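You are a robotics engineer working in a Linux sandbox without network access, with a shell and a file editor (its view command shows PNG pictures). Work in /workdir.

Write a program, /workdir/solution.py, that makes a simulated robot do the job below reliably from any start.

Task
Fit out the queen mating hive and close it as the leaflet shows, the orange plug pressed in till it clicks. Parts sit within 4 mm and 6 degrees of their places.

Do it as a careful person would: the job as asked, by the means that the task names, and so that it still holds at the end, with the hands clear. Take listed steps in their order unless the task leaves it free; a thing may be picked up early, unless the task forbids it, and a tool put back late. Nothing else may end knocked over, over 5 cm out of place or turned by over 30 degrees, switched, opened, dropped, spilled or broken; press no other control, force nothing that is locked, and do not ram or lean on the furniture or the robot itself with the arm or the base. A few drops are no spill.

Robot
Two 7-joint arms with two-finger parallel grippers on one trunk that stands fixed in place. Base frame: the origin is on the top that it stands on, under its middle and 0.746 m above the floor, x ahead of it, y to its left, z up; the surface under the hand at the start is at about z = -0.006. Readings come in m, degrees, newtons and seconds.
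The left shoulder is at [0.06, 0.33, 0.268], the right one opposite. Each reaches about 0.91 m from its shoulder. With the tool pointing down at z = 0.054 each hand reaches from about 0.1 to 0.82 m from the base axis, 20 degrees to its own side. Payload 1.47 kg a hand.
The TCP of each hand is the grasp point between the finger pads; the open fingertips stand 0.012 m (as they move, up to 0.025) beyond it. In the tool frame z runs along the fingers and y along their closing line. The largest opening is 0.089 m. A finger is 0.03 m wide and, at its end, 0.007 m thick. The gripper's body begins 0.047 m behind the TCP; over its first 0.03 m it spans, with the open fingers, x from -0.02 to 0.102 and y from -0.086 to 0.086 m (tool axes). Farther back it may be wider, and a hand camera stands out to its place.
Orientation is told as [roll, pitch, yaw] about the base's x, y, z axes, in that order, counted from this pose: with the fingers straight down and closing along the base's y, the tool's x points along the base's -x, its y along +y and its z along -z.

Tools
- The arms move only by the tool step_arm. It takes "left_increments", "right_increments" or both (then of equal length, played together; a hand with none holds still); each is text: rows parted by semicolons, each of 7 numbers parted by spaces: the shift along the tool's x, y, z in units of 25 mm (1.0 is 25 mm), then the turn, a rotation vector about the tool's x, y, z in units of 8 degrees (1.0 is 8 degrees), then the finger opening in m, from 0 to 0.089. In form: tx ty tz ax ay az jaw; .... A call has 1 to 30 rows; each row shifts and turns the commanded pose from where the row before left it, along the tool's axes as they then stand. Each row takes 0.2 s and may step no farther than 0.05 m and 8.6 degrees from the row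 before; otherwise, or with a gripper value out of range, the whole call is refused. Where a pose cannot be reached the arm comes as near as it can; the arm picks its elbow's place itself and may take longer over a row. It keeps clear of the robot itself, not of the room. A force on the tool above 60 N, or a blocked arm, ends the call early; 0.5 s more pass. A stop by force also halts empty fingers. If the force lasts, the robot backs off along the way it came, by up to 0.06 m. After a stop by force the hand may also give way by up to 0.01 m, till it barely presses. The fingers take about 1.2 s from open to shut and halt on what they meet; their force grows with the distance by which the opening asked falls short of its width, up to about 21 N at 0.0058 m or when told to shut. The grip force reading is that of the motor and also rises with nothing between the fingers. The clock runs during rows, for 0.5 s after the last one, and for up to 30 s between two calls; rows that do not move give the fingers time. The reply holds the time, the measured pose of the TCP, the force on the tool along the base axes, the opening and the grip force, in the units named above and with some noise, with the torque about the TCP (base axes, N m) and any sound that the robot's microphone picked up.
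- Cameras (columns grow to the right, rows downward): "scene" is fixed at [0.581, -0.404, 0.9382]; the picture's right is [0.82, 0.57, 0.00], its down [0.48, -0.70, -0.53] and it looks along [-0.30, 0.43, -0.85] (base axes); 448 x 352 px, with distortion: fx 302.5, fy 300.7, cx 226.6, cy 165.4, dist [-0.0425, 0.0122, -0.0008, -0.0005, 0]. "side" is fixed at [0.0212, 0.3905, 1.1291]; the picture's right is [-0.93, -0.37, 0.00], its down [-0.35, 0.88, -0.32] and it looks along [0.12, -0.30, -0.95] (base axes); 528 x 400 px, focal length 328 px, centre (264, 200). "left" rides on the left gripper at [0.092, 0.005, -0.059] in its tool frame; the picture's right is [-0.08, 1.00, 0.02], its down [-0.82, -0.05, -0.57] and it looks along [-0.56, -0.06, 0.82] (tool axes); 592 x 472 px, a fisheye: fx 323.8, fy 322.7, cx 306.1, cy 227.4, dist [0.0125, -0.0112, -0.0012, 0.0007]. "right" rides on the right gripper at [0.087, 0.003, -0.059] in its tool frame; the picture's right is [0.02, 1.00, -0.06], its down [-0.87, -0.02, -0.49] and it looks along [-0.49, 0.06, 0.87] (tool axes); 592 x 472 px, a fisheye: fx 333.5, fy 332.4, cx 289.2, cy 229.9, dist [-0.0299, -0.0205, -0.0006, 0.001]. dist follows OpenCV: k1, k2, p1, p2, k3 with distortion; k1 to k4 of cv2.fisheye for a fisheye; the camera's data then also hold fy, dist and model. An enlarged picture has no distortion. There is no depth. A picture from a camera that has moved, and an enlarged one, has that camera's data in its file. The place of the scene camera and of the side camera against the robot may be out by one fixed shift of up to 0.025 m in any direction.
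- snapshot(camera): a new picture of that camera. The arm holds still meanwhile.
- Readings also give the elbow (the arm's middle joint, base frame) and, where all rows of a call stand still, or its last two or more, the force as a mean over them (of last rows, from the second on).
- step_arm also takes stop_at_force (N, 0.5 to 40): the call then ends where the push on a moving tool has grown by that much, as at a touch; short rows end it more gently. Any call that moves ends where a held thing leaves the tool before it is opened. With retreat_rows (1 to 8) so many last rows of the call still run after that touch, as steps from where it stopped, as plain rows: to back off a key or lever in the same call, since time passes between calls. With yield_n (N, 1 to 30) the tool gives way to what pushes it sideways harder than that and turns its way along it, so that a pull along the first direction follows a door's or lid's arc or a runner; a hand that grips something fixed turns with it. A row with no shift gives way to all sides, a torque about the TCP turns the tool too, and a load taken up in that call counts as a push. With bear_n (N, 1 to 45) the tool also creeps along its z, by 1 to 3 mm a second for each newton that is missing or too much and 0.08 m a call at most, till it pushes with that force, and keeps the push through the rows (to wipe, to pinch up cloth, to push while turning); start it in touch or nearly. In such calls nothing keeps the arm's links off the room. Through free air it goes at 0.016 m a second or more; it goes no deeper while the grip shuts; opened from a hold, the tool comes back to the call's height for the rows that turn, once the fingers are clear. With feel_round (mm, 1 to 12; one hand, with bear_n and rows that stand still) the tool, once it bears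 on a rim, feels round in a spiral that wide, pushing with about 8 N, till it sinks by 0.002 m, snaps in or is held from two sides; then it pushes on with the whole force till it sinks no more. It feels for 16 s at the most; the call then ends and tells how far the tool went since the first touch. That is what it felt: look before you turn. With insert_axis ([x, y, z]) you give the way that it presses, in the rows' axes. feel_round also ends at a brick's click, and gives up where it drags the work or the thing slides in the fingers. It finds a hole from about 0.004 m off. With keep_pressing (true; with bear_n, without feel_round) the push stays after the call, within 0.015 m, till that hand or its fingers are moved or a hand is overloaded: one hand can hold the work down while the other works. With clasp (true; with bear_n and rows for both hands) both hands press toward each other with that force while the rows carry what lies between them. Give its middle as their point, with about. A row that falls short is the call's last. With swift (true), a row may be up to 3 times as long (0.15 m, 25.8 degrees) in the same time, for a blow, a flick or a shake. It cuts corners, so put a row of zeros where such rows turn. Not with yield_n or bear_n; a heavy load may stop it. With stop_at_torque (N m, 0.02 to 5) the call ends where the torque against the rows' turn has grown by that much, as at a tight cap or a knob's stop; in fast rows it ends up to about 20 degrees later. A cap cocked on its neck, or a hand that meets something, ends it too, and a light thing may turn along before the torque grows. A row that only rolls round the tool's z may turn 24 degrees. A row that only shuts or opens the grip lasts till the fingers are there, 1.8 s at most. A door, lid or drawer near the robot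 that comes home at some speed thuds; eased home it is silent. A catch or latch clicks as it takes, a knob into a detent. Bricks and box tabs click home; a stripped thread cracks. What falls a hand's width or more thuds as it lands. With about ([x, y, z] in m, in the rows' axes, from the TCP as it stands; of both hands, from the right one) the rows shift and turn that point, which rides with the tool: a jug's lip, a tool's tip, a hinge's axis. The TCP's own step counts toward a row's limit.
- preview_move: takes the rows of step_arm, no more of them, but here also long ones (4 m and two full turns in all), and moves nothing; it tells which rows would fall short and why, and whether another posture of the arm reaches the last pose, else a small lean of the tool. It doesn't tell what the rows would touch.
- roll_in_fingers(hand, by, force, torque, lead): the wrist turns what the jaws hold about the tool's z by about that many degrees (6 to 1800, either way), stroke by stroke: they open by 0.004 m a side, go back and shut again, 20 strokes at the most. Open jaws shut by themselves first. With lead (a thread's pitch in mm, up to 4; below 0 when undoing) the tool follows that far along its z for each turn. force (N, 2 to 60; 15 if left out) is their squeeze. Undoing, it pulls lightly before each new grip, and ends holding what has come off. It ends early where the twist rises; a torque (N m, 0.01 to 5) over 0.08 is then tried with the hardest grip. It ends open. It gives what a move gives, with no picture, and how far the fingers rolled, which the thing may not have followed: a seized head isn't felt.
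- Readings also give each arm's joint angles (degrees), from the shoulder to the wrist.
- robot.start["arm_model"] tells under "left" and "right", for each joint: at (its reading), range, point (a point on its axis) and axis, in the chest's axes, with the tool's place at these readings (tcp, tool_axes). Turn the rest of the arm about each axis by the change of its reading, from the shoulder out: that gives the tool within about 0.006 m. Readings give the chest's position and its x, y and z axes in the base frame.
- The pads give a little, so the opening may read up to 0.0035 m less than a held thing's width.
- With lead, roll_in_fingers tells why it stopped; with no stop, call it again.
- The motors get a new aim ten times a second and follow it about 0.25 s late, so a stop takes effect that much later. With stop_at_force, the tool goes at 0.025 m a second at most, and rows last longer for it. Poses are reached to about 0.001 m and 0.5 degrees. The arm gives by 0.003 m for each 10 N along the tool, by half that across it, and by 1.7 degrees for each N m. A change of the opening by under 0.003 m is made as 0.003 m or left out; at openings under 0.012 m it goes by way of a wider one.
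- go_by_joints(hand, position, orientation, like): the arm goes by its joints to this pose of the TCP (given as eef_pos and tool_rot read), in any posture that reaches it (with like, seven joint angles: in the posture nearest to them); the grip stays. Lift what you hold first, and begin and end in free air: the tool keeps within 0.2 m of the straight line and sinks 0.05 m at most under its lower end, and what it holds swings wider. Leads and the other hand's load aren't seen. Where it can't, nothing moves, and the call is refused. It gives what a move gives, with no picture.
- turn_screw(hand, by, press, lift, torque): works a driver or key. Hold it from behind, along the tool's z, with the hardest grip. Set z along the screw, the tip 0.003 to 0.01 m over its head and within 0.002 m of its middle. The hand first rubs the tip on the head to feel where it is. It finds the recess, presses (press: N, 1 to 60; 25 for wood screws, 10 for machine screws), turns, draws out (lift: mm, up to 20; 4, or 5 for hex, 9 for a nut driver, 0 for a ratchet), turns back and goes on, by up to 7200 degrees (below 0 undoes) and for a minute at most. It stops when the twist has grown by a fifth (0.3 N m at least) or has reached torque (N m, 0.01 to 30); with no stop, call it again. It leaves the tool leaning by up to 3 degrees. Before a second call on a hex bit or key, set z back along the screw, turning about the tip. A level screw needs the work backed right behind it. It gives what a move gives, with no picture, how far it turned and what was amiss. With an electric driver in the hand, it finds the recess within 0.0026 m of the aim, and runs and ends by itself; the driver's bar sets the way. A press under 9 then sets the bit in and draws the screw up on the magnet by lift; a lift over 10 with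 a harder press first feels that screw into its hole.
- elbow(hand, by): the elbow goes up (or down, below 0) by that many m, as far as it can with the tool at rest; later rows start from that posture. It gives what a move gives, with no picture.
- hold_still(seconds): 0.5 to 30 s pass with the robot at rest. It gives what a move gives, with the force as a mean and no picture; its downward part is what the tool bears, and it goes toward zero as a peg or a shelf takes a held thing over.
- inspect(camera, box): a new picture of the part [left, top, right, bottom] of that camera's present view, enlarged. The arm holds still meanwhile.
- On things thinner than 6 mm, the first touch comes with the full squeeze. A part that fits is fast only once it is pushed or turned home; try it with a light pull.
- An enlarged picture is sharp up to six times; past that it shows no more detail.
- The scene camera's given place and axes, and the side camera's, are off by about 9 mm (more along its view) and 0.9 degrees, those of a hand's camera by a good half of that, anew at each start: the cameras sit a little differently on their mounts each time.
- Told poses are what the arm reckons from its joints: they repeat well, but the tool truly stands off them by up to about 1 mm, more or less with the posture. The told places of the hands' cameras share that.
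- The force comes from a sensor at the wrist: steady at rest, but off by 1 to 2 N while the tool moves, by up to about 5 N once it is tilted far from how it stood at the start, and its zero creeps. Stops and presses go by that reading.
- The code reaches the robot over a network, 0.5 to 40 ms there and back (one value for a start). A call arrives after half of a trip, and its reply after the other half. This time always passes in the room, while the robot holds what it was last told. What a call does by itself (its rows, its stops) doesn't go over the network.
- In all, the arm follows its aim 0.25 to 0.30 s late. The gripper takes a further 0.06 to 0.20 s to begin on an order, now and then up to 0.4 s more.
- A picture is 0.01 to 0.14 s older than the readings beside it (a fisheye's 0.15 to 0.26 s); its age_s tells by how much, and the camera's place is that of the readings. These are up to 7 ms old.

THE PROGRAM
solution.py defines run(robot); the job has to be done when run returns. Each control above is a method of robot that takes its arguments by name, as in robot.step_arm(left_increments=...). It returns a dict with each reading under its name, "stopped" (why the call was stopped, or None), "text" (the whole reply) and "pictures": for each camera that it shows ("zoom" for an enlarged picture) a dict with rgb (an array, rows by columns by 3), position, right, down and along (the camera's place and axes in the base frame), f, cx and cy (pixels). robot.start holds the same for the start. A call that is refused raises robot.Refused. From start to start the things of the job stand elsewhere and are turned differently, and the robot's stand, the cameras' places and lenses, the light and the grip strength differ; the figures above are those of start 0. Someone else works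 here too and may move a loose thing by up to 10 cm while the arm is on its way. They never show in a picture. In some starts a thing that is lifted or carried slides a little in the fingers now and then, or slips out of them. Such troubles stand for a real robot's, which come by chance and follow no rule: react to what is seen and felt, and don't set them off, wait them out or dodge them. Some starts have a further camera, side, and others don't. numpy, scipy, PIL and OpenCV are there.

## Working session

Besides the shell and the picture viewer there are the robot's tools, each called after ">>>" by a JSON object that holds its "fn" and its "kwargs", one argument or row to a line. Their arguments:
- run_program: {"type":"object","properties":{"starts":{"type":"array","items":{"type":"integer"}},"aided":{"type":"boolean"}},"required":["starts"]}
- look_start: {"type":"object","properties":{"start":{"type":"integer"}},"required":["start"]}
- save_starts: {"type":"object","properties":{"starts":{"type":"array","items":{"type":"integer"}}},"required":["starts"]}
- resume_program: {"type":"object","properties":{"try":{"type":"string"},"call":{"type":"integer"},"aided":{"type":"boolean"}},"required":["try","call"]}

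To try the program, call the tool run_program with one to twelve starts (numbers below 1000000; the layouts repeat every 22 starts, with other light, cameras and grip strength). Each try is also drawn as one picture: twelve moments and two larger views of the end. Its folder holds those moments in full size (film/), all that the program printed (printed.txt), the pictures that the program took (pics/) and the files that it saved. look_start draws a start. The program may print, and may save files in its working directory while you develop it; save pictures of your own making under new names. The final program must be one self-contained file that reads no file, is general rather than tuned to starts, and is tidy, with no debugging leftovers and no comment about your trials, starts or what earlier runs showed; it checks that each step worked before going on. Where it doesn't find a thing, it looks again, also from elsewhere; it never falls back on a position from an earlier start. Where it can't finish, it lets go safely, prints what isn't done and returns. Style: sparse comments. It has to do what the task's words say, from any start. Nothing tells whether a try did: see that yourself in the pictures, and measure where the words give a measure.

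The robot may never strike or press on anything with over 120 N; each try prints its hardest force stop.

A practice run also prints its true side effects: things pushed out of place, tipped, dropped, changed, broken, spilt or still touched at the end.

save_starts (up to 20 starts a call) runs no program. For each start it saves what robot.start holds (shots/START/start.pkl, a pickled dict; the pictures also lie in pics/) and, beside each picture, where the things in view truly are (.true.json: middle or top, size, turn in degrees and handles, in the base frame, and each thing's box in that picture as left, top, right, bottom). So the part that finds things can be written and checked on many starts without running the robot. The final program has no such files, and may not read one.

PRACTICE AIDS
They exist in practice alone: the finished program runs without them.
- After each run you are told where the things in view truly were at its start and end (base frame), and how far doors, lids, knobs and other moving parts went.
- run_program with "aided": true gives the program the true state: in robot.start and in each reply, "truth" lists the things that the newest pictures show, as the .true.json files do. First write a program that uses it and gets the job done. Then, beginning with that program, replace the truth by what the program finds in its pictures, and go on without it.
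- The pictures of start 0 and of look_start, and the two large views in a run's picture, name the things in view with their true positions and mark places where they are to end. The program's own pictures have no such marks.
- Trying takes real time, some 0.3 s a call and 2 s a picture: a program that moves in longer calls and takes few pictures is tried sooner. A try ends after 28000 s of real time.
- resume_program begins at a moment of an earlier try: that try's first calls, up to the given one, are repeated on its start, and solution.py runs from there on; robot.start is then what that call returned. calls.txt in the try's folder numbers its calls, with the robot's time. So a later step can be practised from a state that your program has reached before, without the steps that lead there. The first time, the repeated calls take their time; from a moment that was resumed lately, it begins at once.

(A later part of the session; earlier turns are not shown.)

```bash
cd /workdir && cat src/d_arm.py
```

```text
# ---------------------------------------------------------------- arms

UPPER_ARM = np.array([0.0525, 0.0, 0.293])
FOREARM = np.array([-0.0775, 0.0, 0.3425])
HAND = np.array([-0.076, 0.0, 0.2469])
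FLANGE = np.diag([-1.0, -1.0, 1.0])
WIDEST = 0.089
OPEN = 0.06
PARKED = np.array([-55.0, -15, 0, 100, 0, 95, 0])


def hinge(axis, angle):
    i, j = (axis + 1) % 3, (axis + 2) % 3
    matrix = np.zeros(np.shape(angle) + (3, 3))
    matrix[..., axis, axis] = 1
    matrix[..., i, i] = matrix[..., j, j] = np.cos(angle)
    matrix[..., j, i] = np.sin(angle)
    matrix[..., i, j] = -np.sin(angle)
    return matrix


def fingertip(gap):
    """How far the fingertips stand beyond the TCP."""
    return np.sqrt(0.055 ** 2 - (gap / 2 - 0.009) ** 2) - 0.030


def gripper_balls(pose, gap):
    """The hand as balls (x, y, z, radius)."""
    tip, half = fingertip(gap) / MM, gap / 2 / MM
    side = [(x, half + 3.5, tip - z, 3.5) for x in (-12, -4, 4, 12) for z in (3.2, 9, 15, 22, 30)]
    side += [(0, half + 7, tip - 17, 7), (0, half + 8, tip - 42, 10), (0, 36 + 0.7 * half, -44, 15),
             (0, 24, -70, 27), (0, 18, -110, 34)]
    middle = [(-34, 0, -98, 24), (89, 3, -68, 24), (55, 0, -100, 12), (0, 0, -150, 42), (0, 0, -195, 45),
              (0, 0, -245, 48)]
    balls = np.array(side + [(x, -y, z, r) for x, y, z, r in side] + middle) * MM
    return np.column_stack([carry(pose, balls[:, :3]), balls[:, 3]])


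def rod(start, end, radius, count):
    return np.column_stack([np.linspace(start, end, count), np.full(count, radius)])


def ball_gap(some, others):
    return (norm(some[:, None, :3] - others[:, :3]) - some[:, None, 3] - others[:, 3]).min()


class Arm:
    def __init__(self, robot, side, readings):
        self.robot, self.side, self.readings = robot, side, readings
        model = robot.start["arm_model"][side]
        self.shoulder = np.add(model["point"][1], robot.start["chest position"])
        self.limits = np.array(model["range"])
        self.signs = np.array([-1, 1, -1, 1, -1, 1, -1]) if side == "left" else np.ones(7)
        self.jaw = min(self.gap, WIDEST)
        self.camera = Camera(robot.start["pictures"][side], self.pose)
        self.other = self.held = self.load = self.grip = None
        self.shunned = []

    @property
    def pose(self):
        pose = shift(*self.readings[self.side + "_eef_pos"])
        pose[:3, :3] = Rotation.from_euler("xyz", self.readings[self.side + "_tool_rot"], degrees=True).as_matrix()
        return pose @ FINGERS_DOWN

    @property
    def joints(self):
        return np.array(self.readings[self.side + "_joint angles"])

    @property
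    def force(self):
        return np.array(self.readings[self.side + "_contact_force"])

    @property
    def gap(self):
        return self.readings[self.side + "_finger_gap"]

    def links(self, joints):
        q = np.radians(joints * self.signs)
        upper = hinge(2, q[0]) @ hinge(1, q[1]) @ hinge(2, q[2])
        fore = upper @ hinge(1, q[3])
        hand = fore @ hinge(2, q[4]) @ hinge(1, q[5])
        elbow = self.shoulder + upper @ UPPER_ARM
        wrist = elbow + fore @ FOREARM
        pose = shift(*wrist + hand @ HAND)
        pose[:3, :3] = hand @ hinge(2, q[6]) @ FLANGE
        return elbow, wrist - 0.23 * fore[:, 2], wrist, pose

    def postures(self, pose):
        """All joint angles that reach the pose, by a sweep of the last joint; the easiest come first."""
        q7 = np.radians(np.arange(-170, 170.1, 0.5))
        hand = pose[:3, :3] @ FLANGE @ hinge(2, -q7)
        wrist = pose[:3, 3] - self.shoulder - hand @ HAND
        bend = (norm(wrist) ** 2 - UPPER_ARM @ UPPER_ARM - FOREARM @ FOREARM) / (2 * norm(UPPER_ARM) * norm(FOREARM))
        q7, hand, wrist, bend = (a[np.abs(bend) < 0.97] for a in (q7, hand, wrist, bend))
        q4 = np.arccos(bend) + np.arctan2(*UPPER_ARM[::2]) - np.arctan2(*FOREARM[::2])
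        v, w = hinge(1, -q4) @ UPPER_ARM + FOREARM, np.einsum("nji,nj->ni", hand, wrist)
        found = []
        for wrist_way, shoulder_way in itertools.product((1, -1), repeat=2):
            with np.errstate(invalid="ignore"):
                q6 = wrist_way * np.arccos(v[:, 2] / norm(w[:, ::2])) - np.arctan2(w[:, 0], w[:, 2])
                q5 = np.arctan2(0, v[:, 0]) - np.arctan2(w[:, 1], np.cos(q6) * w[:, 0] + np.sin(q6) * w[:, 2])
                upper = shoulder_way * hand @ hinge(1, -q6) @ hinge(2, -q5) @ hinge(1, -q4)
                q2 = shoulder_way * np.arccos(shoulder_way * upper[:, 2, 2])
            q1, q3 = np.arctan2(upper[:, 1, 2], upper[:, 0, 2]), np.arctan2(upper[:, 2, 1], -upper[:, 2, 0])
            found.append(np.column_stack([q1, q2, q3, q4, q5, q6, q7]))
        found = (np.degrees(np.vstack(found)) * self.signs + 180) % 360 - 180
        room = np.minimum(found - self.limits[:, 0], self.limits[:, 1] - found).min(1)
        found = found[room > 4]
        return found[np.argsort(self.strain(found))]

    def strain(self, joints):
        room = np.minimum(joints - self.limits[:, 0], self.limits[:, 1] - joints)
        return (joints / 60) ** 2 @ [0.02, 0, 1, 0, 0.3, 0, 0] + np.exp(-room / 8).sum(-1)

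    def balls(self, joints, gap, load=None):
        """The hand with its load, and the rest of the arm."""
        elbow, crook, wrist, pose = self.links(joints)
        hand = gripper_balls(pose, gap)
        if load:
            hand = np.vstack([hand, np.pad(carry(pose, load.outline()), ((0, 0), (0, 1)))])
        return hand, np.vstack([rod(self.shoulder, elbow, 0.07, 5), rod(crook, wrist, 0.055, 5)])

    def own_room(self, joints, gap, load=None, beside=PARKED):
        """The least gap to the robot's own parts, with the other arm's joints as given."""
        hand, arm = self.balls(joints, gap, load)
        foot = rod(self.shoulder * [1, 1, 0], self.shoulder, 0.065, 8)
        rest = np.vstack([foot * [1, -1, 1, 1], rod((-0.02, 0, 0), (-0.08, 0, 0.6), 0.035, 12),
                          *self.other.balls(beside, self.other.gap), [*self.other.links(beside)[0], 0.16]])
        return min(ball_gap(np.vstack([hand, arm[-1:]]), np.vstack([foot, arm[:3]])),
                   ball_gap(np.vstack([hand, arm]), rest))

    def room(self, joints, gap, things, load=None):
        """The gap to each of the things."""
        balls = np.vstack(self.balls(joints, gap, load))
        return np.array([(thing.distance(balls[:, :3]) - balls[:, 3]).min() for thing in things])

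    def posture(self, pose, gap=0.03, beside=PARKED):
        options = self.postures(pose)
        for joints in options[[i for i in (0, 8, 20, 40, 80, 160) if i < len(options)]]:
            shunned = any(np.abs(joints - other)[:6].max() < 12 for other in self.shunned)
            if not shunned and self.own_room(joints, gap, beside=beside) > 0.004:
                return joints
        return None

    def call(self, control, **arguments):
        try:
            reply = getattr(self.robot, control)(**arguments)
        except self.robot.Refused as refusal:
            raise NoWay(f"{control} was refused: {refusal}") from None
        self.readings.update(reply)
        if self.load and (self.gap < 0.002 or "left the tool" in (reply["stopped"] or "")):
            part = self.held
            part.pose, part.host, self.held, self.load = self.pose @ self.load.pose, None, None, None
            raise Lost(part, "slipped out of the fingers")
        return reply

    def look(self, target, radius):
        """A picture from the hand's camera, enlarged round the target where that shows more."""
        self.wait(0.5)
        point = carry(inv(self.pose @ self.camera.mount), target)
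        half = max(50, np.arctan(radius / norm(point)) * self.camera.lens["f"])
        if half > 210:
            picture = self.call("snapshot", camera=self.side)["pictures"][self.side]
        else:
            middle = np.clip(project(self.camera.lens, point), half, self.camera.size - 1 - half)
            box = [int(edge) for edge in (*middle - half, *middle + half)]
            picture = self.call("inspect", camera=self.side, box=box)["pictures"]["zoom"]
        balls = [balls for arm in (self, self.other) for balls in arm.balls(arm.joints, arm.gap)]
        return View(self.camera, picture, np.vstack(balls))

    def rows(self, target, step):
        start = self.pose
        way, rotation = target[:3, 3] - start[:3, 3], rotvec(inv(start) @ target)
        count = int(max(1, np.ceil(norm(way) / step), np.ceil(norm(rotation) / 8)))
        return [" ".join(f"{value:.5f}" for value in (*way @ between(start, target, i / count)[:3, :3] / count / 0.025,
                                                      *rotation / count / 8, self.jaw)) for i in range(count)]

    def move(self, target, step, **guard):
        rows = self.rows(target, step)
        for i in range(0, len(rows), 30):
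            reply = self.call("step_arm", **{self.side + "_increments": "; ".join(rows[i:i + 30])}, **guard)
            if reply["stopped"]:
                return reply["stopped"]
        return None

    def line(self, target, step=0.04):
        if stopped := self.move(target, step):
            raise Failed(stopped)

    def feel(self, target, force, step):
        """Moves gently in a straight line; tells whether a touch ended it early."""
        return bool(self.move(target, step, stop_at_force=force))

    def rise(self, height, step):
        self.line(shift(z=height) @ self.pose, step)

    def settle(self, target):
        for _ in range(3):
            miss = inv(self.pose) @ target
            size = max(norm(miss[:3, 3]) / MM, norm(rotvec(miss)))
            if size < 0.5:
                break
            self.line(between(self.pose, target, 1 - 0.3 / size))

    def set_jaw(self, opening):
        self.jaw = float(np.clip(opening, 0, WIDEST))
        self.line(self.pose)

    def wait(self, seconds):
        self.call("hold_still", seconds=seconds)

    def weigh(self, seconds=0.5):
        self.wait(seconds)
        return self.force[2]

    def drawn_in(self, joints):
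        """A high, folded posture that faces the same way as the given one."""
        pose = self.links(joints)[3]
        facing = heading(pose[:3, 3] - self.shoulder)
        return np.array([np.clip(facing, -165, 165) * self.signs[0], -22, 0, 105, 0, 97, joints[6]])

    def swing(self, goal):
        count = 1 + int((np.abs(goal - self.joints) / [80, 60, 60, 90, 90, 90, 400]).max())
        for joints in np.linspace(self.joints, goal, count + 1)[1:]:
            pose = self.links(joints)[3]
            angles = Rotation.from_matrix((pose @ FINGERS_DOWN)[:3, :3]).as_euler("xyz", degrees=True)
            reply = self.call("go_by_joints", hand=self.side, position=pose[:3, 3].tolist(),
                              orientation=angles.tolist(), like=joints.tolist())
            if reply["stopped"]:
                raise Failed(reply["stopped"])

    def travel(self, goal, things):
        """Goes through free air to the goal's joint angles, by the most direct route that is clear."""
        def clearance(joints):
            return np.append(self.room(joints, self.gap, things, self.load),
                             self.own_room(joints, self.gap, self.load, self.other.joints) + 0.015)

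        needed = np.minimum(np.minimum(clearance(self.joints), clearance(goal)) - 0.003, 0.025)
        for draws_in in ((0, 0), (1, 0), (0, 1), (1, 1)):
            ends = self.joints, goal
            route = [self.joints, *map(self.drawn_in, itertools.compress(ends, draws_in)), goal]
            if all((clearance(joints) > needed).all() for a, b in zip(route, route[1:])
                   for joints in np.linspace(a, b, 3 + int(np.abs(b - a).max() / 6))):
                with suppress(NoWay):
                    for joints in route[1:]:
                        self.swing(joints)
                    return
        self.shunned.append(goal)
        raise NoWay(f"the {self.side} arm has no clear way")

    def park(self, things):
        goal = np.append(PARKED[:6], np.clip(self.joints[6], -150, 150))
        if np.abs(goal - self.joints).max() > 10:
            self.travel(goal, things)

    def vantage(self, target, distance, yaw, tilt, things, beside=PARKED):
        """Joint angles that show the target to the camera, from as near to the asked side as the arm reaches."""
        facing = heading(target - self.shoulder)
        aim = carry(self.camera.mount, unit(np.array([0, -0.2, 1])) * distance)
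        for outward, swing in itertools.product((0, 15, -15, 30, 45), (0, -25, 25, -50, 50)):
            pose = (shift(*target) @ turn(z=facing) @ turn(y=-outward) @ turn(z=yaw + swing) @ turn(y=tilt)
                    @ FINGERS_DOWN @ shift(*-aim))
            joints = self.posture(pose, self.gap, beside)
            if (joints is not None and self.strain(joints) < 2
                    and self.own_room(joints, self.gap, self.load, beside) > 0.02
                    and self.room(joints, self.gap, things, self.load).min() > 0.03):
                return joints
        return None
```

```bash
cd /workdir && cat src/e_bench.py src/f_plan.py
```

```text
# ---------------------------------------------------------------- what is on the table

SEEN = 0.25
ON_TABLE = (8, 8, 1.5, 0, 0, 6)
ANYHOW = (6, 6, 6, 4, 4, 4)
FALLEN = {FEEDER: [(0, 90), (90, 0), (0, 180)], FLOAT: [(0, 99)], EXCLUDER: [(0, 88)], FRAME: [(0, 88)]}


class Bench:
    """The two arms, and what they have seen of the things on the table."""

    def __init__(self, robot):
        readings = dict(robot.start)
        self.arms = left, right = [Arm(robot, side, readings) for side in ("left", "right")]
        left.other, right.other = right, left
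        self.things, self.furniture = [], [Thing("all that is unseen", UNSEEN, shift())]
        self.table = self.box = self.stand = None

    @property
    def level(self):
        return self.table.pose[2, 3] if self.table else 0.0

    def others(self, thing):
        return [other for other in self.things if other is not thing]

    def obstacles(self, *but):
        return [thing for thing in self.things if thing.host not in self.arms and thing not in but] + self.furniture

    def no_go(self):
        """The obstacles, and the whole layer in which things may stand."""
        return self.obstacles() + [Thing("layer", TABLE, shift(z=self.level + 0.125))]

    def send(self, arm, joints):
        arm.other.park(self.no_go())
        arm.travel(joints, self.no_go())

    def views(self, arm, target, radius, sides):
        """Pictures of the target from those of the sides (distance, yaw, tilt) that the arm gets to."""
        for side in sides:
            joints = arm.vantage(target, *side, self.no_go())
            if joints is not None:
                with suppress(NoWay):
                    self.send(arm, joints)
                    yield arm.look(target, radius)

    def overview(self):
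        spots = (-60, 0.26), (-18, 0.46), (22, 0.5), (58, 0.3)
        targets = [(arm, arm.shoulder * [1, 1, 0] + turn(z=inward * arm.signs[0])[:3, 0] * reach)
                   for arm in self.arms for inward, reach in spots]
        return [view for arm, target in targets for view in self.views(arm, target, 1, [(0.55, 180, 20)])]

    def close_ups(self, target, radius):
        distance = max(0.3, 1.7 * radius)
        sides = [(distance, yaw, tilt) for yaw, tilt in ((100, 5), (180, 40), (260, 5), (180, -5), (20, 20))]
        arms = sorted(self.arms, key=lambda arm: (bool(arm.load), norm(arm.shoulder - target)))
        return list(itertools.islice((view for arm in arms for view in self.views(arm, target, radius, sides)), 3))

    def onlooker(self, arm, held):
        """Brings the free arm to where it sees the box under what the other one holds."""
        for distance, (yaw, tilt) in itertools.product((0.4, 0.5, 0.6, 0.75), ((0, -30), (180, 65), (90, 0), (270, 0))):
            things = self.no_go() + [held]
            joints = arm.vantage(self.box.world((0, 0, 140)), distance, yaw, tilt, things, arm.other.joints)
            if joints is not None:
                arm.travel(joints, things)
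                break
        return arm

    @contextmanager
    def imagining(self, thing, pose):
        thing.pose, pose = pose, thing.pose
        yield
        thing.pose = pose

    def update(self, thing, pose):
        """Takes on a new pose of the thing; what it bears goes along."""
        change = pose @ inv(thing.pose)
        for other in self.things:
            if thing in (other, other.host):
                other.pose = squared(change @ other.pose)

    def track(self, thing, views, spread, frame=None):
        seen = fit(thing, views, spread, self.others(thing), frame)
        if seen.score > SEEN:
            self.update(thing, seen.pose)
        return seen.score > SEEN

    def candidates(self, plan, thing, fallen=False):
        """Where the thing may be lying on the table, the likeliest place first."""
        if thing.shape is STAND:
            return search(plan, thing, self.rivals(thing), (12, 12, 0, 0, 0, 4, 5, 5, 5), count=8)
        if thing.shape is BOX:
            return search(plan, thing, self.rivals(thing), count=3)
        rests = [(0, 90), (0, 75)] if thing.shape is PLUG else [(0, 0)] + fallen * FALLEN.get(thing.shape, [])
        found = []
        for rest in rests:
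            laid = thing.put(shift(z=self.level - thing.put(turn(*rest)).bottom) @ turn(*rest))
            found += search(plan, laid, self.rivals(thing), (5, 5, 1, 0, 0, 8), (0, 360 if any(rest) else 180))
        return sorted(found, key=lambda seen: -seen.score - orangeness(plan.views, seen))

    def rivals(self, thing):
        return [other for other in self.obstacles(thing) if other.host is not thing and other.shape is not TABLE]

    def confirmed(self, thing, candidates):
        for guess in candidates[:3]:
            views = self.close_ups(guess.middle, guess.radius + 0.03)
            seen = fit(guess, views, ON_TABLE, self.rivals(thing))
            if seen.score > SEEN:
                self.update(thing, seen.pose)
                thing.host = None
                return True
        return False

    def seek(self, thing, hints=()):
        """Finds a thing again: at one of the hints (host, pose in its axes), nearby, or anywhere on the table."""
        for host, seat in hints:
            views = self.close_ups(host.world((0, 0, 100)), 0.17)
            if not self.track(host, views, ON_TABLE):
                self.seek(host)
                views = self.close_ups(host.world((0, 0, 100)), 0.17)
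            seen = fit(thing.put(host.pose @ seat), views, (12, 12, 18, 8, 8, 12), self.others(thing))
            if seen.score > SEEN:
                thing.pose, thing.host = seen.pose, host
                return
        plan = Plan(self.close_ups(thing.middle, 0.25), thing.middle - 0.3, thing.middle + 0.3, 0.002)
        if not self.confirmed(thing, self.candidates(plan, thing, True)[:1]):
            plan = Plan(self.overview(), *TABLE_AREA, 0.002)
            if not self.confirmed(thing, self.candidates(plan, thing, True)):
                raise Failed(f"the {thing.name} is nowhere to be seen")

    def add(self, plan, name, shape, scale):
        thing = Thing(name, shape, shift(z=self.level), scale)
        found = self.candidates(plan, thing)
        if not found:
            raise Failed(f"the {name} is nowhere to be seen")
        self.things.append(found[0])
        return found[0]

    def add_easel(self, plan):
        leaflet = Thing("leaflet", LEAFLET, shift(z=self.level + 0.136) @ turn(x=60))
        for seen in search(plan, leaflet, self.things, (15, 40, 8, 0, 0, 3, 6, 6), (-120, -60), 8)[:1]:
            foot = shift(z=self.level - seen.pose[2, 3]) @ seen.pose @ turn(x=-60)
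            self.furniture.append(Thing("leaflet", EASEL, foot, seen.scale[0]))

    def add_hanging(self):
        """Finds the excluder and the frames in the stand by their top bars."""
        def hangs(bar):
            return (np.abs(stand.local(bar.middle)[:2]) < (119, 9)).all()

        stand, scale = self.stand, self.box.scale[0]
        views = self.close_ups(stand.world((0, 0, 100)), 0.18)
        seen = fit(stand, views, (6, 6, 0, 0, 0, 3, 3, 3, 3))
        stand.pose, stand.scale = seen.pose, seen.scale
        plan, bars = Plan(views, stand.middle - 0.17, stand.middle + 0.17, 0.0015), []
        for (name, shape), top in itertools.product((("excluder", EXCLUDER), ("frame", FRAME)), (8, 17)):
            bar = Thing(name, Shape(shape.blocks[:2]), stand.at(z=100) @ shift(z=(top - shape.height * scale) * MM), scale)
            bars += [(seen, shape) for seen in search(plan, bar, [stand], (3, 3, 7, 2, 2, 3), (-22, 23), 8, hangs)]
        missing, hanging = [EXCLUDER] + 4 * [FRAME], []
        for bar, shape in sorted(bars, key=lambda found: -found[0].score):
            if shape in missing and all(norm(bar.middle - part.middle) > 0.02 for part in hanging):
                missing.remove(shape)
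                hanging.append(Thing(bar.name, shape, bar.pose, scale))
                hanging[-1].host = stand
        if missing:
            raise Failed("the frames and the excluder are not all to be seen in the stand")
        self.things += hanging

    def survey(self):
        for arm in sorted(self.arms, key=lambda arm: arm.pose[1, 3] * arm.signs[0]):
            arm.park(self.no_go())
        views = self.overview()
        box = find_box(views)
        sides = (0.3, 20, 30), (0.36, 100, 0), (0.28, 180, 45), (0.26, 180, -10), (0.24, 270, 18)
        self.box = calibrate(box, [view for arm in self.arms[::-1]
                                   for view in self.views(arm, box.world((0, 0, 110)), 0.17, sides)])
        self.table = Thing("table", TABLE, shift(z=self.box.pose[2, 3]))
        self.things, self.furniture = [self.box], [self.table]
        coarse, fine = Plan(views, *TABLE_AREA, 0.004), Plan(views, *TABLE_AREA, 0.002)
        self.add(coarse, "roof", ROOF, self.box.scale)
        self.add_easel(coarse)
        self.stand = self.add(coarse, "stand", STAND, 1)
        for name, shape in (("crown board", CROWN), ("lid", LID), ("feeder", FEEDER), ("float", FLOAT),
                            ("float", FLOAT), ("plug", PLUG), ("plug block", BLOCK)):
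            self.add(fine, name, shape, self.box.scale)
        self.add_hanging()
        for arm in self.arms:
            arm.set_jaw(OPEN)
# ---------------------------------------------------------------- choosing how to take a part

Handle = namedtuple("Handle", "spots yaws width depths spin")
Grip = namedtuple("Grip", "cost pose width spot spin")
Station = namedtuple("Station", "cost hover")
Move = namedtuple("Move", "cost arm grip start host seat drop end")

# Where the fingers go, in mm: onto a spot from its +z, closing along its y once that is turned by one of the yaws.
# Spin is how many degrees the handle may roll between the pads.
HANDLES = {
    FEEDER: [Handle([shift(z=103)], (0, 180), 8, (24, 16), 1.5)],
    FLOAT: [Handle([shift(z=96)], range(0, 360, 90), 12, (16, 12), 15)],
    EXCLUDER: [Handle([shift(0, y, 101) for y in (0, 30, -30)], (90, 270), 10, (9, 5), 1.5)],
    FRAME: [Handle([shift(0, y, 95) for y in (0, 30, -30)], (90, 270), 20, (9, 5), 1.5)],
    LID: [Handle([shift(z=30)], range(0, 360, 45), 19.6, (17,), 10)],
    CROWN: [Handle([shift(x, 0, 30) for x in (42, -42)], (90, 270), 19.6, (17,), 10)],
    PLUG: [Handle([turn(z=roll) @ shift(-11, 0, 44) @ turn(y=-90) for roll in (0, 20, -20)], (0, 180), 22, (20, 13), 0),
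           Handle([shift(z=45)], range(0, 360, 90), 22, (14,), 0)],
    ROOF: [Handle([shift(z=82)], (0, 180), 20, (17,), 1)],
}
TILTS = (0, 15, -15, 30, -30, 45, 60)
PAD = 0.015


def tilted(tilt, gap):
    """The TCP of a hand that leans round its closing line, with the pads' lower corner near the origin."""
    corner = PAD * np.sin(np.radians(tilt))
    return shift(x=-corner, z=abs(corner)) @ turn(y=tilt) @ FINGERS_DOWN @ shift(z=-fingertip(gap))


def grips(part):
    """Poses of the TCP in the part's axes."""
    scale = part.scale[0] * MM
    for spots, yaws, width, depths, spin in HANDLES[part.shape]:
        for spot, yaw, tilt, depth in itertools.product(spots, yaws, TILTS, depths):
            pose = shift(*spot[:3, 3] * (scale - 1)) @ spot @ turn(z=yaw) @ shift(z=-depth * scale)
            cost = abs(spot[1, 3]) / 30 + 3 * (1 - depth / depths[0])
            yield Grip(cost, pose @ tilted(tilt, width * scale), width * scale, pose, spin)


def release_gap(grip):
    return max(grip.width + 0.004, 0.014)


def backed(pose, distance):
    return shift(z=distance / 2) @ pose @ shift(z=-distance / 2)


def slant(pose):
    return lean(pose @ FINGERS_DOWN)


def hand_fits(pose, gap, things):
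    balls = np.vstack([gripper_balls(backed(pose, distance), gap) for distance in (0, 0.015, 0.04)])
    return all((thing.distance(balls[:, :3]) > 1.1 * balls[:, 3]).all() for thing in things)


def station(arm, part, grip, things, level):
    """The cost of holding the part just here, and the arm's posture with the part lifted clear; or None."""
    pose, load = part.pose @ grip.pose, part.put(inv(grip.pose))
    joints = arm.posture(pose)
    if joints is None or pose[2, 0] < -0.55 or arm.room(joints, grip.width, things).min() < -0.001:
        return None
    for height in (0.19, 0.165, 0.145, 0.12, 0.06):
        hover = arm.posture(shift(z=max(level + height - part.bottom, 0.03)) @ pose, OPEN)
        if hover is not None and arm.room(hover, OPEN, things, load).min() > 0.008:
            return Station(max(arm.strain(joints), arm.strain(hover)) + 8 * (0.19 - height), hover)
    return None


def best_move(bench, part, host, seats, limit=np.inf):
    """The easiest way to bring the part to one of the seats, which are poses in the host's axes; or None."""
    things, held = bench.obstacles(part), part.host in bench.arms
    choices = [part.host.grip._replace(pose=inv(part.host.load.pose))] if held else list(grips(part))

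    @cache
    def starts(choice):
        if held:
            return {part.host: Station(0, None)}
        grip = choices[choice]
        arms = bench.arms if hand_fits(part.pose @ grip.pose, grip.width + 0.01, things + [part]) else ()
        return {arm: start for arm in arms if (start := station(arm, part, grip, things, bench.level))}

    options = sorted((grip.cost + (slant(part.pose @ grip.pose) / 90) ** 2 + (slant(seat @ grip.pose) / 35) ** 2, i, j)
                     for i, grip in enumerate(choices) for j, seat in enumerate(seats)
                     if slant(part.pose @ grip.pose) < 70 and slant(seat @ grip.pose) < 65)
    best = None
    for cost, i, j in options:
        if cost + 0.1 > limit or not starts(i):
            continue
        grip, goal = choices[i], host.pose @ seats[j]
        drops = (drop for drop in np.arange(20) * MM
                 if hand_fits(shift(z=drop) @ goal @ grip.pose, release_gap(grip), things))
        for drop, (arm, start) in itertools.product(itertools.islice(drops, 1), starts(i).items()):
            if end := station(arm, part.put(shift(z=drop) @ goal), grip, things, bench.level):
                total = cost + start.cost + end.cost + 60 * drop
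                if total < limit:
                    best, limit = Move(total, arm, grip, start.hover, host, seats[j], drop, end.hover), total
    return best


def free_seats(bench, part):
    """Poses in which the part lies as it does now on the emptiest spots of the table, in the table's axes."""
    spots = np.array(list(itertools.product(np.arange(0.25, 0.56, 0.02), np.arange(-0.55, 0.56, 0.02), [0.01])))
    room = np.min([thing.distance(spots) for thing in bench.rivals(part)], 0)
    centred = shift(*-part.middle[:2], -part.bottom) @ part.pose
    for _ in range(8):
        spot = spots[room.argmax()]
        if room.max() > part.radius + 0.01:
            yield from (shift(*spot[:2]) @ turn(z=yaw) @ centred for yaw in range(0, 360, 60))
        room[norm(spots - spot) < 0.12] = 0


def plan_move(bench, part, seats):
    """A move to a seat in the box or, where that is awkward, to a spot from which it will be easy."""
    best = best_move(bench, part, bench.box, seats)
    awkward = not best or best.cost > 2.8
    for seat in free_seats(bench, part) if awkward and part.host is None else ():
        with bench.imagining(part, bench.table.pose @ seat):
            second = best_move(bench, part, bench.box, seats, min(3, best.cost - 1) if best else 3)
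        if second and (first := best_move(bench, part, bench.table, [seat])):
            return first
    if not best:
        raise Failed(f"no grip brings the {part.name} to its place")
    return best
```

```bash
cd /workdir && cat src/g_hand.py src/h_job.py; cat dev/t_rec.py dev/t_len.py dev/res.py
```

```text
# ---------------------------------------------------------------- handling parts

BOX_DRIFT = (5, 5, 0.5, 0, 0, 2)
NUDGES = (0, 1.3), (0, -1.3), (1.5, 0), (-1.5, 0), (0, 2.5), (0, -2.5)


def take(bench, part, move):
    arm, hanging = move.arm, part.host is bench.stand
    bench.send(arm, move.start)
    for jaw in (OPEN, move.grip.width + 0.01):
        if not bench.track(part, [arm.look(part.middle, part.radius + 0.02)], ANYHOW if part.host else ON_TABLE):
            raise Lost(part)
        arm.jaw = jaw
        near = backed(part.pose @ move.grip.pose, 0.04)
        arm.line(near, 0.02)
    arm.settle(near)
    if arm.feel(part.pose @ move.grip.pose, 5, 0.004):
        raise Failed(f"the fingers met something beside the {part.name}")
    arm.settle(part.pose @ move.grip.pose)
    unladen = arm.weigh()
    arm.set_jaw(0)
    if not -0.004 < arm.gap - move.grip.width < 0.003:
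        raise Failed(f"the fingers missed the {part.name}")
    arm.held, arm.load, arm.grip, part.host = part, part.put(inv(move.grip.pose)), move.grip, arm
    if hanging:
        work_loose(bench, arm, part, unladen)
    else:
        arm.feel(shift(z=0.015) @ arm.pose, 8, 0.004)
    arm.rise(arm.links(move.start)[3][2, 3] - arm.pose[2, 3], 0.015)


def work_loose(bench, arm, part, unladen):
    """Draws a part out of the stand. Where the rails pinch it, the stand's own weight strips it off bit by bit."""
    clear = shift(z=bench.stand.at(z=100)[2, 3] + 0.005 - part.bottom) @ arm.pose
    while arm.feel(clear, 2.5, 0.003):
        for _ in range(60):
            if unladen - arm.weigh(10) < 2:
                break
        else:
            raise Failed(f"the {part.name} is stuck in the stand")


def sight(bench, arm, part, eye):
    """Looks how the part sits in the fingers, and tells whether the box is in view too."""
    part.pose = arm.pose @ arm.load.pose
    view = eye.look(bench.box.world((0, 0, 140)), 0.2)
    if bench.track(part, [view], (6, 1, 6, 1.5, 8, arm.grip.spin), part.pose @ arm.grip.spot):
        arm.load = part.put(inv(arm.pose) @ part.pose)
    return bench.track(bench.box, [view], BOX_DRIFT)


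def over_seat(move, height, nudge=(0, 0)):
    return shift(z=height) @ move.host.at(*nudge) @ move.seat @ inv(move.arm.load.pose)


def altitude(move):
    return move.arm.pose[2, 3] - over_seat(move, 0)[2, 3]


def lower(move, height):
    """Lowers the load to this height over its seat. Where it catches on a rim, it is slid aside till it goes on."""
    caught = None
    for nudge in ((0, 0), *NUDGES):
        if caught:
            move.arm.line(over_seat(move, caught - 0.0007, nudge), 0.001)
        if not move.arm.feel(over_seat(move, height or -0.0015, np.divide(nudge, 2)), 2.5, 0.0025):
            return True
        if altitude(move) < height + 0.002:
            return True
        if not caught or altitude(move) < caught - 0.004:
            caught = altitude(move)
    return False


def put(bench, part, move, stages):
    """Lowers the part into its seat, looking and correcting at each of the stages: heights over the seat."""
    arm = eye = move.arm
    bench.send(arm, move.end)
    if move.host is bench.box and not sight(bench, arm, part, eye):
        eye = bench.onlooker(arm.other, part)
        if not sight(bench, arm, part, eye):
            raise Lost(bench.box)
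    arm.line(over_seat(move, np.clip(altitude(move), stages[0], stages[0] + 0.025)), 0.015)
    arm.feel(over_seat(move, stages[0]), 4, 0.004)
    for stage, below in zip(stages, [*stages[1:], move.drop]):
        for _ in range(3):
            if move.host is bench.box:
                sight(bench, arm, part, eye)
            arm.settle(over_seat(move, stage))
            if lower(move, below):
                break
            arm.line(over_seat(move, stage), 0.005)
        else:
            raise Failed(f"the {part.name} does not go in")
    part.pose, part.host = move.host.pose @ move.seat, bench.box if move.host is bench.box else None
    arm.held = arm.load = None
    arm.set_jaw(release_gap(move.grip))
    arm.rise(0.035, 0.005)
    arm.jaw = OPEN
    arm.line(backed(arm.pose, 0.04), 0.02)


def seated(bench, arm, part, seats):
    """Looks whether the part sits in one of the seats."""
    views = [arm.look(part.middle, part.radius + 0.04)]
    bench.track(bench.box, views, BOX_DRIFT)
    if not bench.track(part, views, (4, 4, 12, 4, 4, 4)):
        raise Lost(part)
    return in_seat(bench, part, seats)


def in_seat(bench, part, seats):
    places = (part.put(bench.box.pose @ seat) for seat in seats)
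    return any(norm(place.middle - part.middle) < 0.0035 and norm(rotvec(inv(place.pose) @ part.pose)) < 5
               for place in places)
# ---------------------------------------------------------------- the job

# Each part's place in the box (mm), the turn after which it looks the same, and the heights to look from.
Step = namedtuple("Step", "name place symmetry stages")
STEPS = [
    Step("feeder", (75, 0, 12.8), 180, (120,)),
    Step("float", (75, 28.2, 15.8), 90, (116,)),
    Step("float", (75, -28.2, 15.8), 90, (116,)),
    Step("excluder", (41, 0, 13), 180, (120, 21)),
    *(Step("frame", (x, 0, 19), 180, (114, 21)) for x in FRAME_X),
    Step("lid", (76.2, 0, 118), 180, (11,)),
    Step("crown board", (-34.7, 0, 118), 180, (13,)),
    Step("plug", (-34.7, 0, 106), 30, (24,)),
    Step("roof", (0, 0, 96), 180, (36,)),
]


def back_off(bench):
    """Frees the hands after a mishap, and lifts them clear."""
    for arm in bench.arms:
        if not arm.load and arm.jaw == 0:
            arm.set_jaw(max(arm.gap + 0.006, 0.014))
        hand = arm.balls(arm.joints, arm.gap, arm.load)[0]
        lacking = bench.level + 0.15 - (hand[:, 2] - hand[:, 3]).min()
        if lacking > 0:
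            arm.feel(shift(z=lacking) @ arm.pose, 6, 0.005)
        if not arm.load:
            arm.set_jaw(OPEN)


def fit_part(bench, step):
    part = next(thing for thing in bench.things if thing.name == step.name and thing.host is not bench.box)
    scale = bench.box.scale[0] * MM
    seats = [shift(*np.multiply(step.place, scale)) @ turn(z=yaw) for yaw in range(0, 360, step.symmetry)]
    hints = [(bench.box, seats[0])] + ([(part.host, inv(part.host.pose) @ part.pose)] if part.host else [])
    lost = None
    for _ in range(6):
        try:
            if lost:
                bench.seek(lost, hints if lost is part else ())
                lost = None
            if in_seat(bench, part, seats):
                return part
            move = plan_move(bench, part, seats)
            if part.host is not move.arm:
                take(bench, part, move)
            put(bench, part, move, np.multiply(step.stages, scale) if move.host is bench.box else [0.01])
            if move.host is bench.box and seated(bench, move.arm, part, seats):
                return part
        except Failed as trouble:
            print(f"{step.name}: {trouble}")
            back_off(bench)
            lost = trouble.thing if isinstance(trouble, Lost) else lost
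    raise Failed(f"the {step.name} could not be put in its place")


def press_plug(bench, plug):
    """Presses the plug home with the shut fingers."""
    top = shift(*plug.world((0, 0, PLUG.height)))
    poses = [top @ turn(z=yaw) @ tilted(tilt, 0) for tilt in (0, 15, 30) for yaw in range(0, 360, 30)]
    options = [(arm.strain(joints) + slant(pose) / 10, arm, pose, joints) for pose in poses for arm in bench.arms
               if hand_fits(shift(z=-0.012) @ pose, 0, bench.obstacles(plug))
               and (joints := arm.posture(shift(z=0.04) @ pose)) is not None]
    _, arm, pose, joints = min(options, key=lambda option: option[0])
    bench.send(arm, joints)
    arm.set_jaw(0)
    arm.settle(shift(z=0.008) @ pose)
    unladen = arm.weigh()
    arm.feel(shift(z=-0.012) @ pose, 3, 0.002)
    while arm.weigh() - unladen < 48 and arm.pose[2, 3] > pose[2, 3] - 0.03:
        arm.rise(-0.002, 0.001)
    arm.line(shift(z=0.04) @ pose, 0.01)
    arm.set_jaw(OPEN)


def run(robot):
    bench, done = Bench(robot), 0
    try:
        bench.survey()
        for step in STEPS:
            part = fit_part(bench, step)
            if part.shape is PLUG:
                press_plug(bench, part)
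            done += 1
    except Failed as trouble:
        print(f"Stopped: {trouble}. Not done: {', '.join(step.name for step in STEPS[done:])}.")
import traceback, base64, zlib
NAMES = {'box': 'blue hive box', 'frame': 'comb frame', 'float': 'cork float', 'crown board': 'crown board', 'roof': 'hive roof', 'lid': 'narrow feeder lid', 'stand': 'frame stand',
         'plug': 'orange queen cell plug', 'plug block': 'plug block', 'feeder': 'white syrup feeder', 'excluder': 'wire queen excluder'}
SHAPE_NAME = {v: k for k, v in list(globals().items()) if isinstance(v, Shape)}
D = dict(truth=[], views=[], fits=[], n=0, bench=None, calls=None)
RESUME = None; STOP_AFTER = 99; SKIP = ()
def pack(t): return (t.name, SHAPE_NAME.get(t.shape), t.pose.copy(), t.scale.copy())
def unpack(p): return Thing(p[0], globals()[p[1]], p[2], p[3])
def fmt(v, d=1): return '[' + ' '.join('%.*f' % (d, x) for x in v) + ']'
def truth_of(t, T=None):
    c = t.world((t.shape.low.min(0) + t.shape.high.max(0)) / 2); T = [u for u in (D['truth'] if T is None else T) if u['name'] == NAMES.get(t.name)]
    return (min(T, key=lambda u: norm(c - u['centre'])) if T else None), c
def err(t, T=None):
    u, c = truth_of(t, T)
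    if u is None: return '-'
    return '%s y%.1f t%.0f/%d' % (fmt((c - u['centre']) / MM), (heading(t.pose[:3, 0]) - u['yaw'] + 45) % 90 - 45, lean(t.pose), u['tilt'])
def now(): return '%4.0f #%d' % (D['bench'].arms[0].readings['clock'], D['n'])
_call = Arm.call
def call(self, control, **k):
    D['n'] += 1
    if D['calls'] is None: D['calls'] = open('moves.txt', 'w')
    try: r = _call(self, control, **k)
    except Failed as f:
        print(now(), self.side[0], control, 'FAILED', f, file=D['calls'], flush=True); log(now(), 'CALL FAILED', str(f)[:200])
        if control == 'go_by_joints' and isinstance(f, NoWay):
            m = inv(self.pose) @ self.links(np.array(k['like']))[3]; D['n'] += 1
            log('   from', fmt(self.joints, 0), 'to', fmt(k['like'], 0), self.robot.preview_move(**{self.side + '_increments': ' '.join('%.5f' % v for v in (*m[:3, 3] / .025, *rotvec(m) / 8, self.jaw))})['text'][35:130])
        raise
    if 'truth' in r and control in ('snapshot', 'inspect'): D['truth'] = r['truth']
    extra = [l for l in r['text'].split('\n') if not l.startswith(('left', 'right', 'clock', 'chest'))]
    print(now(), self.side[0], control, fmt(self.pose[:3, 3] / MM), fmt(self.force), 'gap %.1f' % (self.gap / MM), 'Tz %.2f' % r.get(self.side + '_wrist_torque', [0, 0, 0])[2], 'miss ' + fmt((self.pose - D['target'])[:3, 3] / MM) + '%.1f' % norm(rotvec(inv(self.pose) @ D['target'])) if control == 'step_arm' else '', ' | '.join(extra)[:300], file=D['calls'], flush=True)
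    return r
Arm.call = call
def rows(self, target, step, _rows=Arm.rows):
    D['target'] = target; return _rows(self, target, step)
Arm.rows = rows
_look = Arm.look
def look(self, target, radius):
    v = _look(self, target, radius); v.id = len(D['views'])
    D['views'].append(dict(n=D['n'], side=self.side, lens={k: x for k, x in v.lens.items() if k != 'rgb'}, truth=D['truth'], png=cv2.imencode('.jpg', v.lens['rgb'], [1, 97, 7, 0x111111])[1],
                           rd={k: x for k, x in self.readings.items() if k not in ('pictures', 'truth', 'text', 'arm_model')}))
    return v
Arm.look = look
def track(self, thing, views, spread, frame=None, _track=Bench.track):
    before = thing.put(thing.pose); D['fits'].append((pack(thing), [v.id for v in views], spread, [pack(o) for o in self.others(thing)], frame, thing.host in self.arms))
    ok = _track(self, thing, views, spread, frame); f = np.eye(4) if frame is None else frame
    log(now(), '  track', len(D['fits']) - 1, thing.name, 'held' * (thing.host in self.arms), '%.2f' % D['last'].score, 'd', fmt((D['last'].middle - before.middle) @ f[:3, :3] / MM), fmt(rotvec(D['last'].pose @ inv(before.pose)) @ f[:3, :3]), 'err', err(D['last']), '' if ok else 'NOT SEEN')
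    return ok
Bench.track = track
_fit = fit
def fit(*a, **k):
    D['last'] = _fit(*a, **k); return D['last']
_plan = plan_move
def plan_move(bench, part, seats):
    m = _plan(bench, part, seats); log(now(), 'PLAN', part.name, m.arm.side, 'to', m.host.name, 'slant %.0f/%.0f drop %.0f cost %.1f' % (slant(part.pose @ m.grip.pose), slant(m.seat @ m.grip.pose), m.drop / MM, m.cost)); return m
_print = print
def print(*a, **k):
    if 'file' not in k: log(now(), 'SAY', *a)
    _print(*a, **k)
def state(b):
    return dict(things=[pack(t) for t in b.things], hosts=[b.things.index(t.host) if t.host in b.things else None for t in b.things], furniture=[pack(t) for t in b.furniture], n=D['n'],
                cams=[(a.camera.lens, a.camera.size, a.camera.mount, a.camera.pose) for a in b.arms], model=b.arms[0].robot.start['arm_model'])
def restore(robot, S):
    robot.start.update(arm_model=S['model'], pictures={h: dict(c[0], rgb=np.zeros((472, 592, 3), np.uint8)) for h, c in zip(('left', 'right'), S['cams'])})
    b = _Bench(robot); b.things = [unpack(p) for p in S['things']]; b.furniture = [unpack(p) for p in S['furniture']]; D['n'] = S['n']
    for t, h in zip(b.things, S['hosts']): t.host = None if h is None else b.things[h]
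    for a, c in zip(b.arms, S['cams']): a.camera.lens, a.camera.size, a.camera.mount, a.camera.pose = c
    if b.things: b.table, b.box, b.stand = b.furniture[0], b.things[0], ([t for t in b.things if t.shape is STAND] + [None])[0]
    b.survey = lambda: None
    return b
_Bench = Bench
def Bench(robot):
    D['bench'] = restore(robot, pickle.loads(zlib.decompress(base64.b64decode(RESUME)))) if RESUME else _Bench(robot); return D['bench']
_fit_part = fit_part
def fit_part(bench, step):
    k = ALL_STEPS.index(step); pickle.dump(state(bench), open('state%d.pkl' % k, 'wb')); log(now(), 'STEP', k, step.name)
    if k == 0:
        T = [u for v in D['views'] for u in v['truth']]; log('scale %.4f level %.1f' % (bench.box.scale[0], bench.level / MM))
        for t in bench.things: log('   found', t.name, '%.2f' % t.score, err(t, T))
    if k >= STOP_AFTER: raise KeyboardInterrupt
    return _fit_part(bench, step)
ALL_STEPS = list(STEPS)
_run = run
def run(robot):
    STEPS[:] = [s for i, s in enumerate(ALL_STEPS) if i not in SKIP]
    try: _run(robot)
    except KeyboardInterrupt: pass
    except Exception: log(traceback.format_exc()); _print('CRASH')
    log(now(), 'END')
    pickle.dump(dict(views=D['views'], fits=D['fits'], state=state(D['bench'])), open('rec.pkl', 'wb'))
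SEEN = 0.15
def in_seat(bench, part, seats):
    return any(norm(part.put(bench.box.pose @ s).middle - part.middle) < 0.008 for s in seats)
import sys,pickle,zlib,base64,subprocess
# res.py run step [stop_after] [tails...]: builds a solution that resumes before this step
run,k=sys.argv[1],int(sys.argv[2]); raw=open(f'/workdir/runs/{run}/state{k}.pkl','rb').read()
open('/workdir/dev/t_res.py','w').write('RESUME = %r\nSKIP = range(%d)\nSTOP_AFTER = %s\n'%(base64.b64encode(zlib.compress(raw)),k,sys.argv[3]))
subprocess.run(['/workdir/build.sh','t_common','t_rec','t_res',*sys.argv[4:]])
n=pickle.loads(raw)['n']; t=[l for l in open(f'/workdir/runs/{run}/out.txt') if f'STEP {k} ' in l][0]
print(t.strip()); print(*open(f'/workdir/runs/{run}/calls.txt').read().split('\n')[n-2:n+1],sep=' | ')
```

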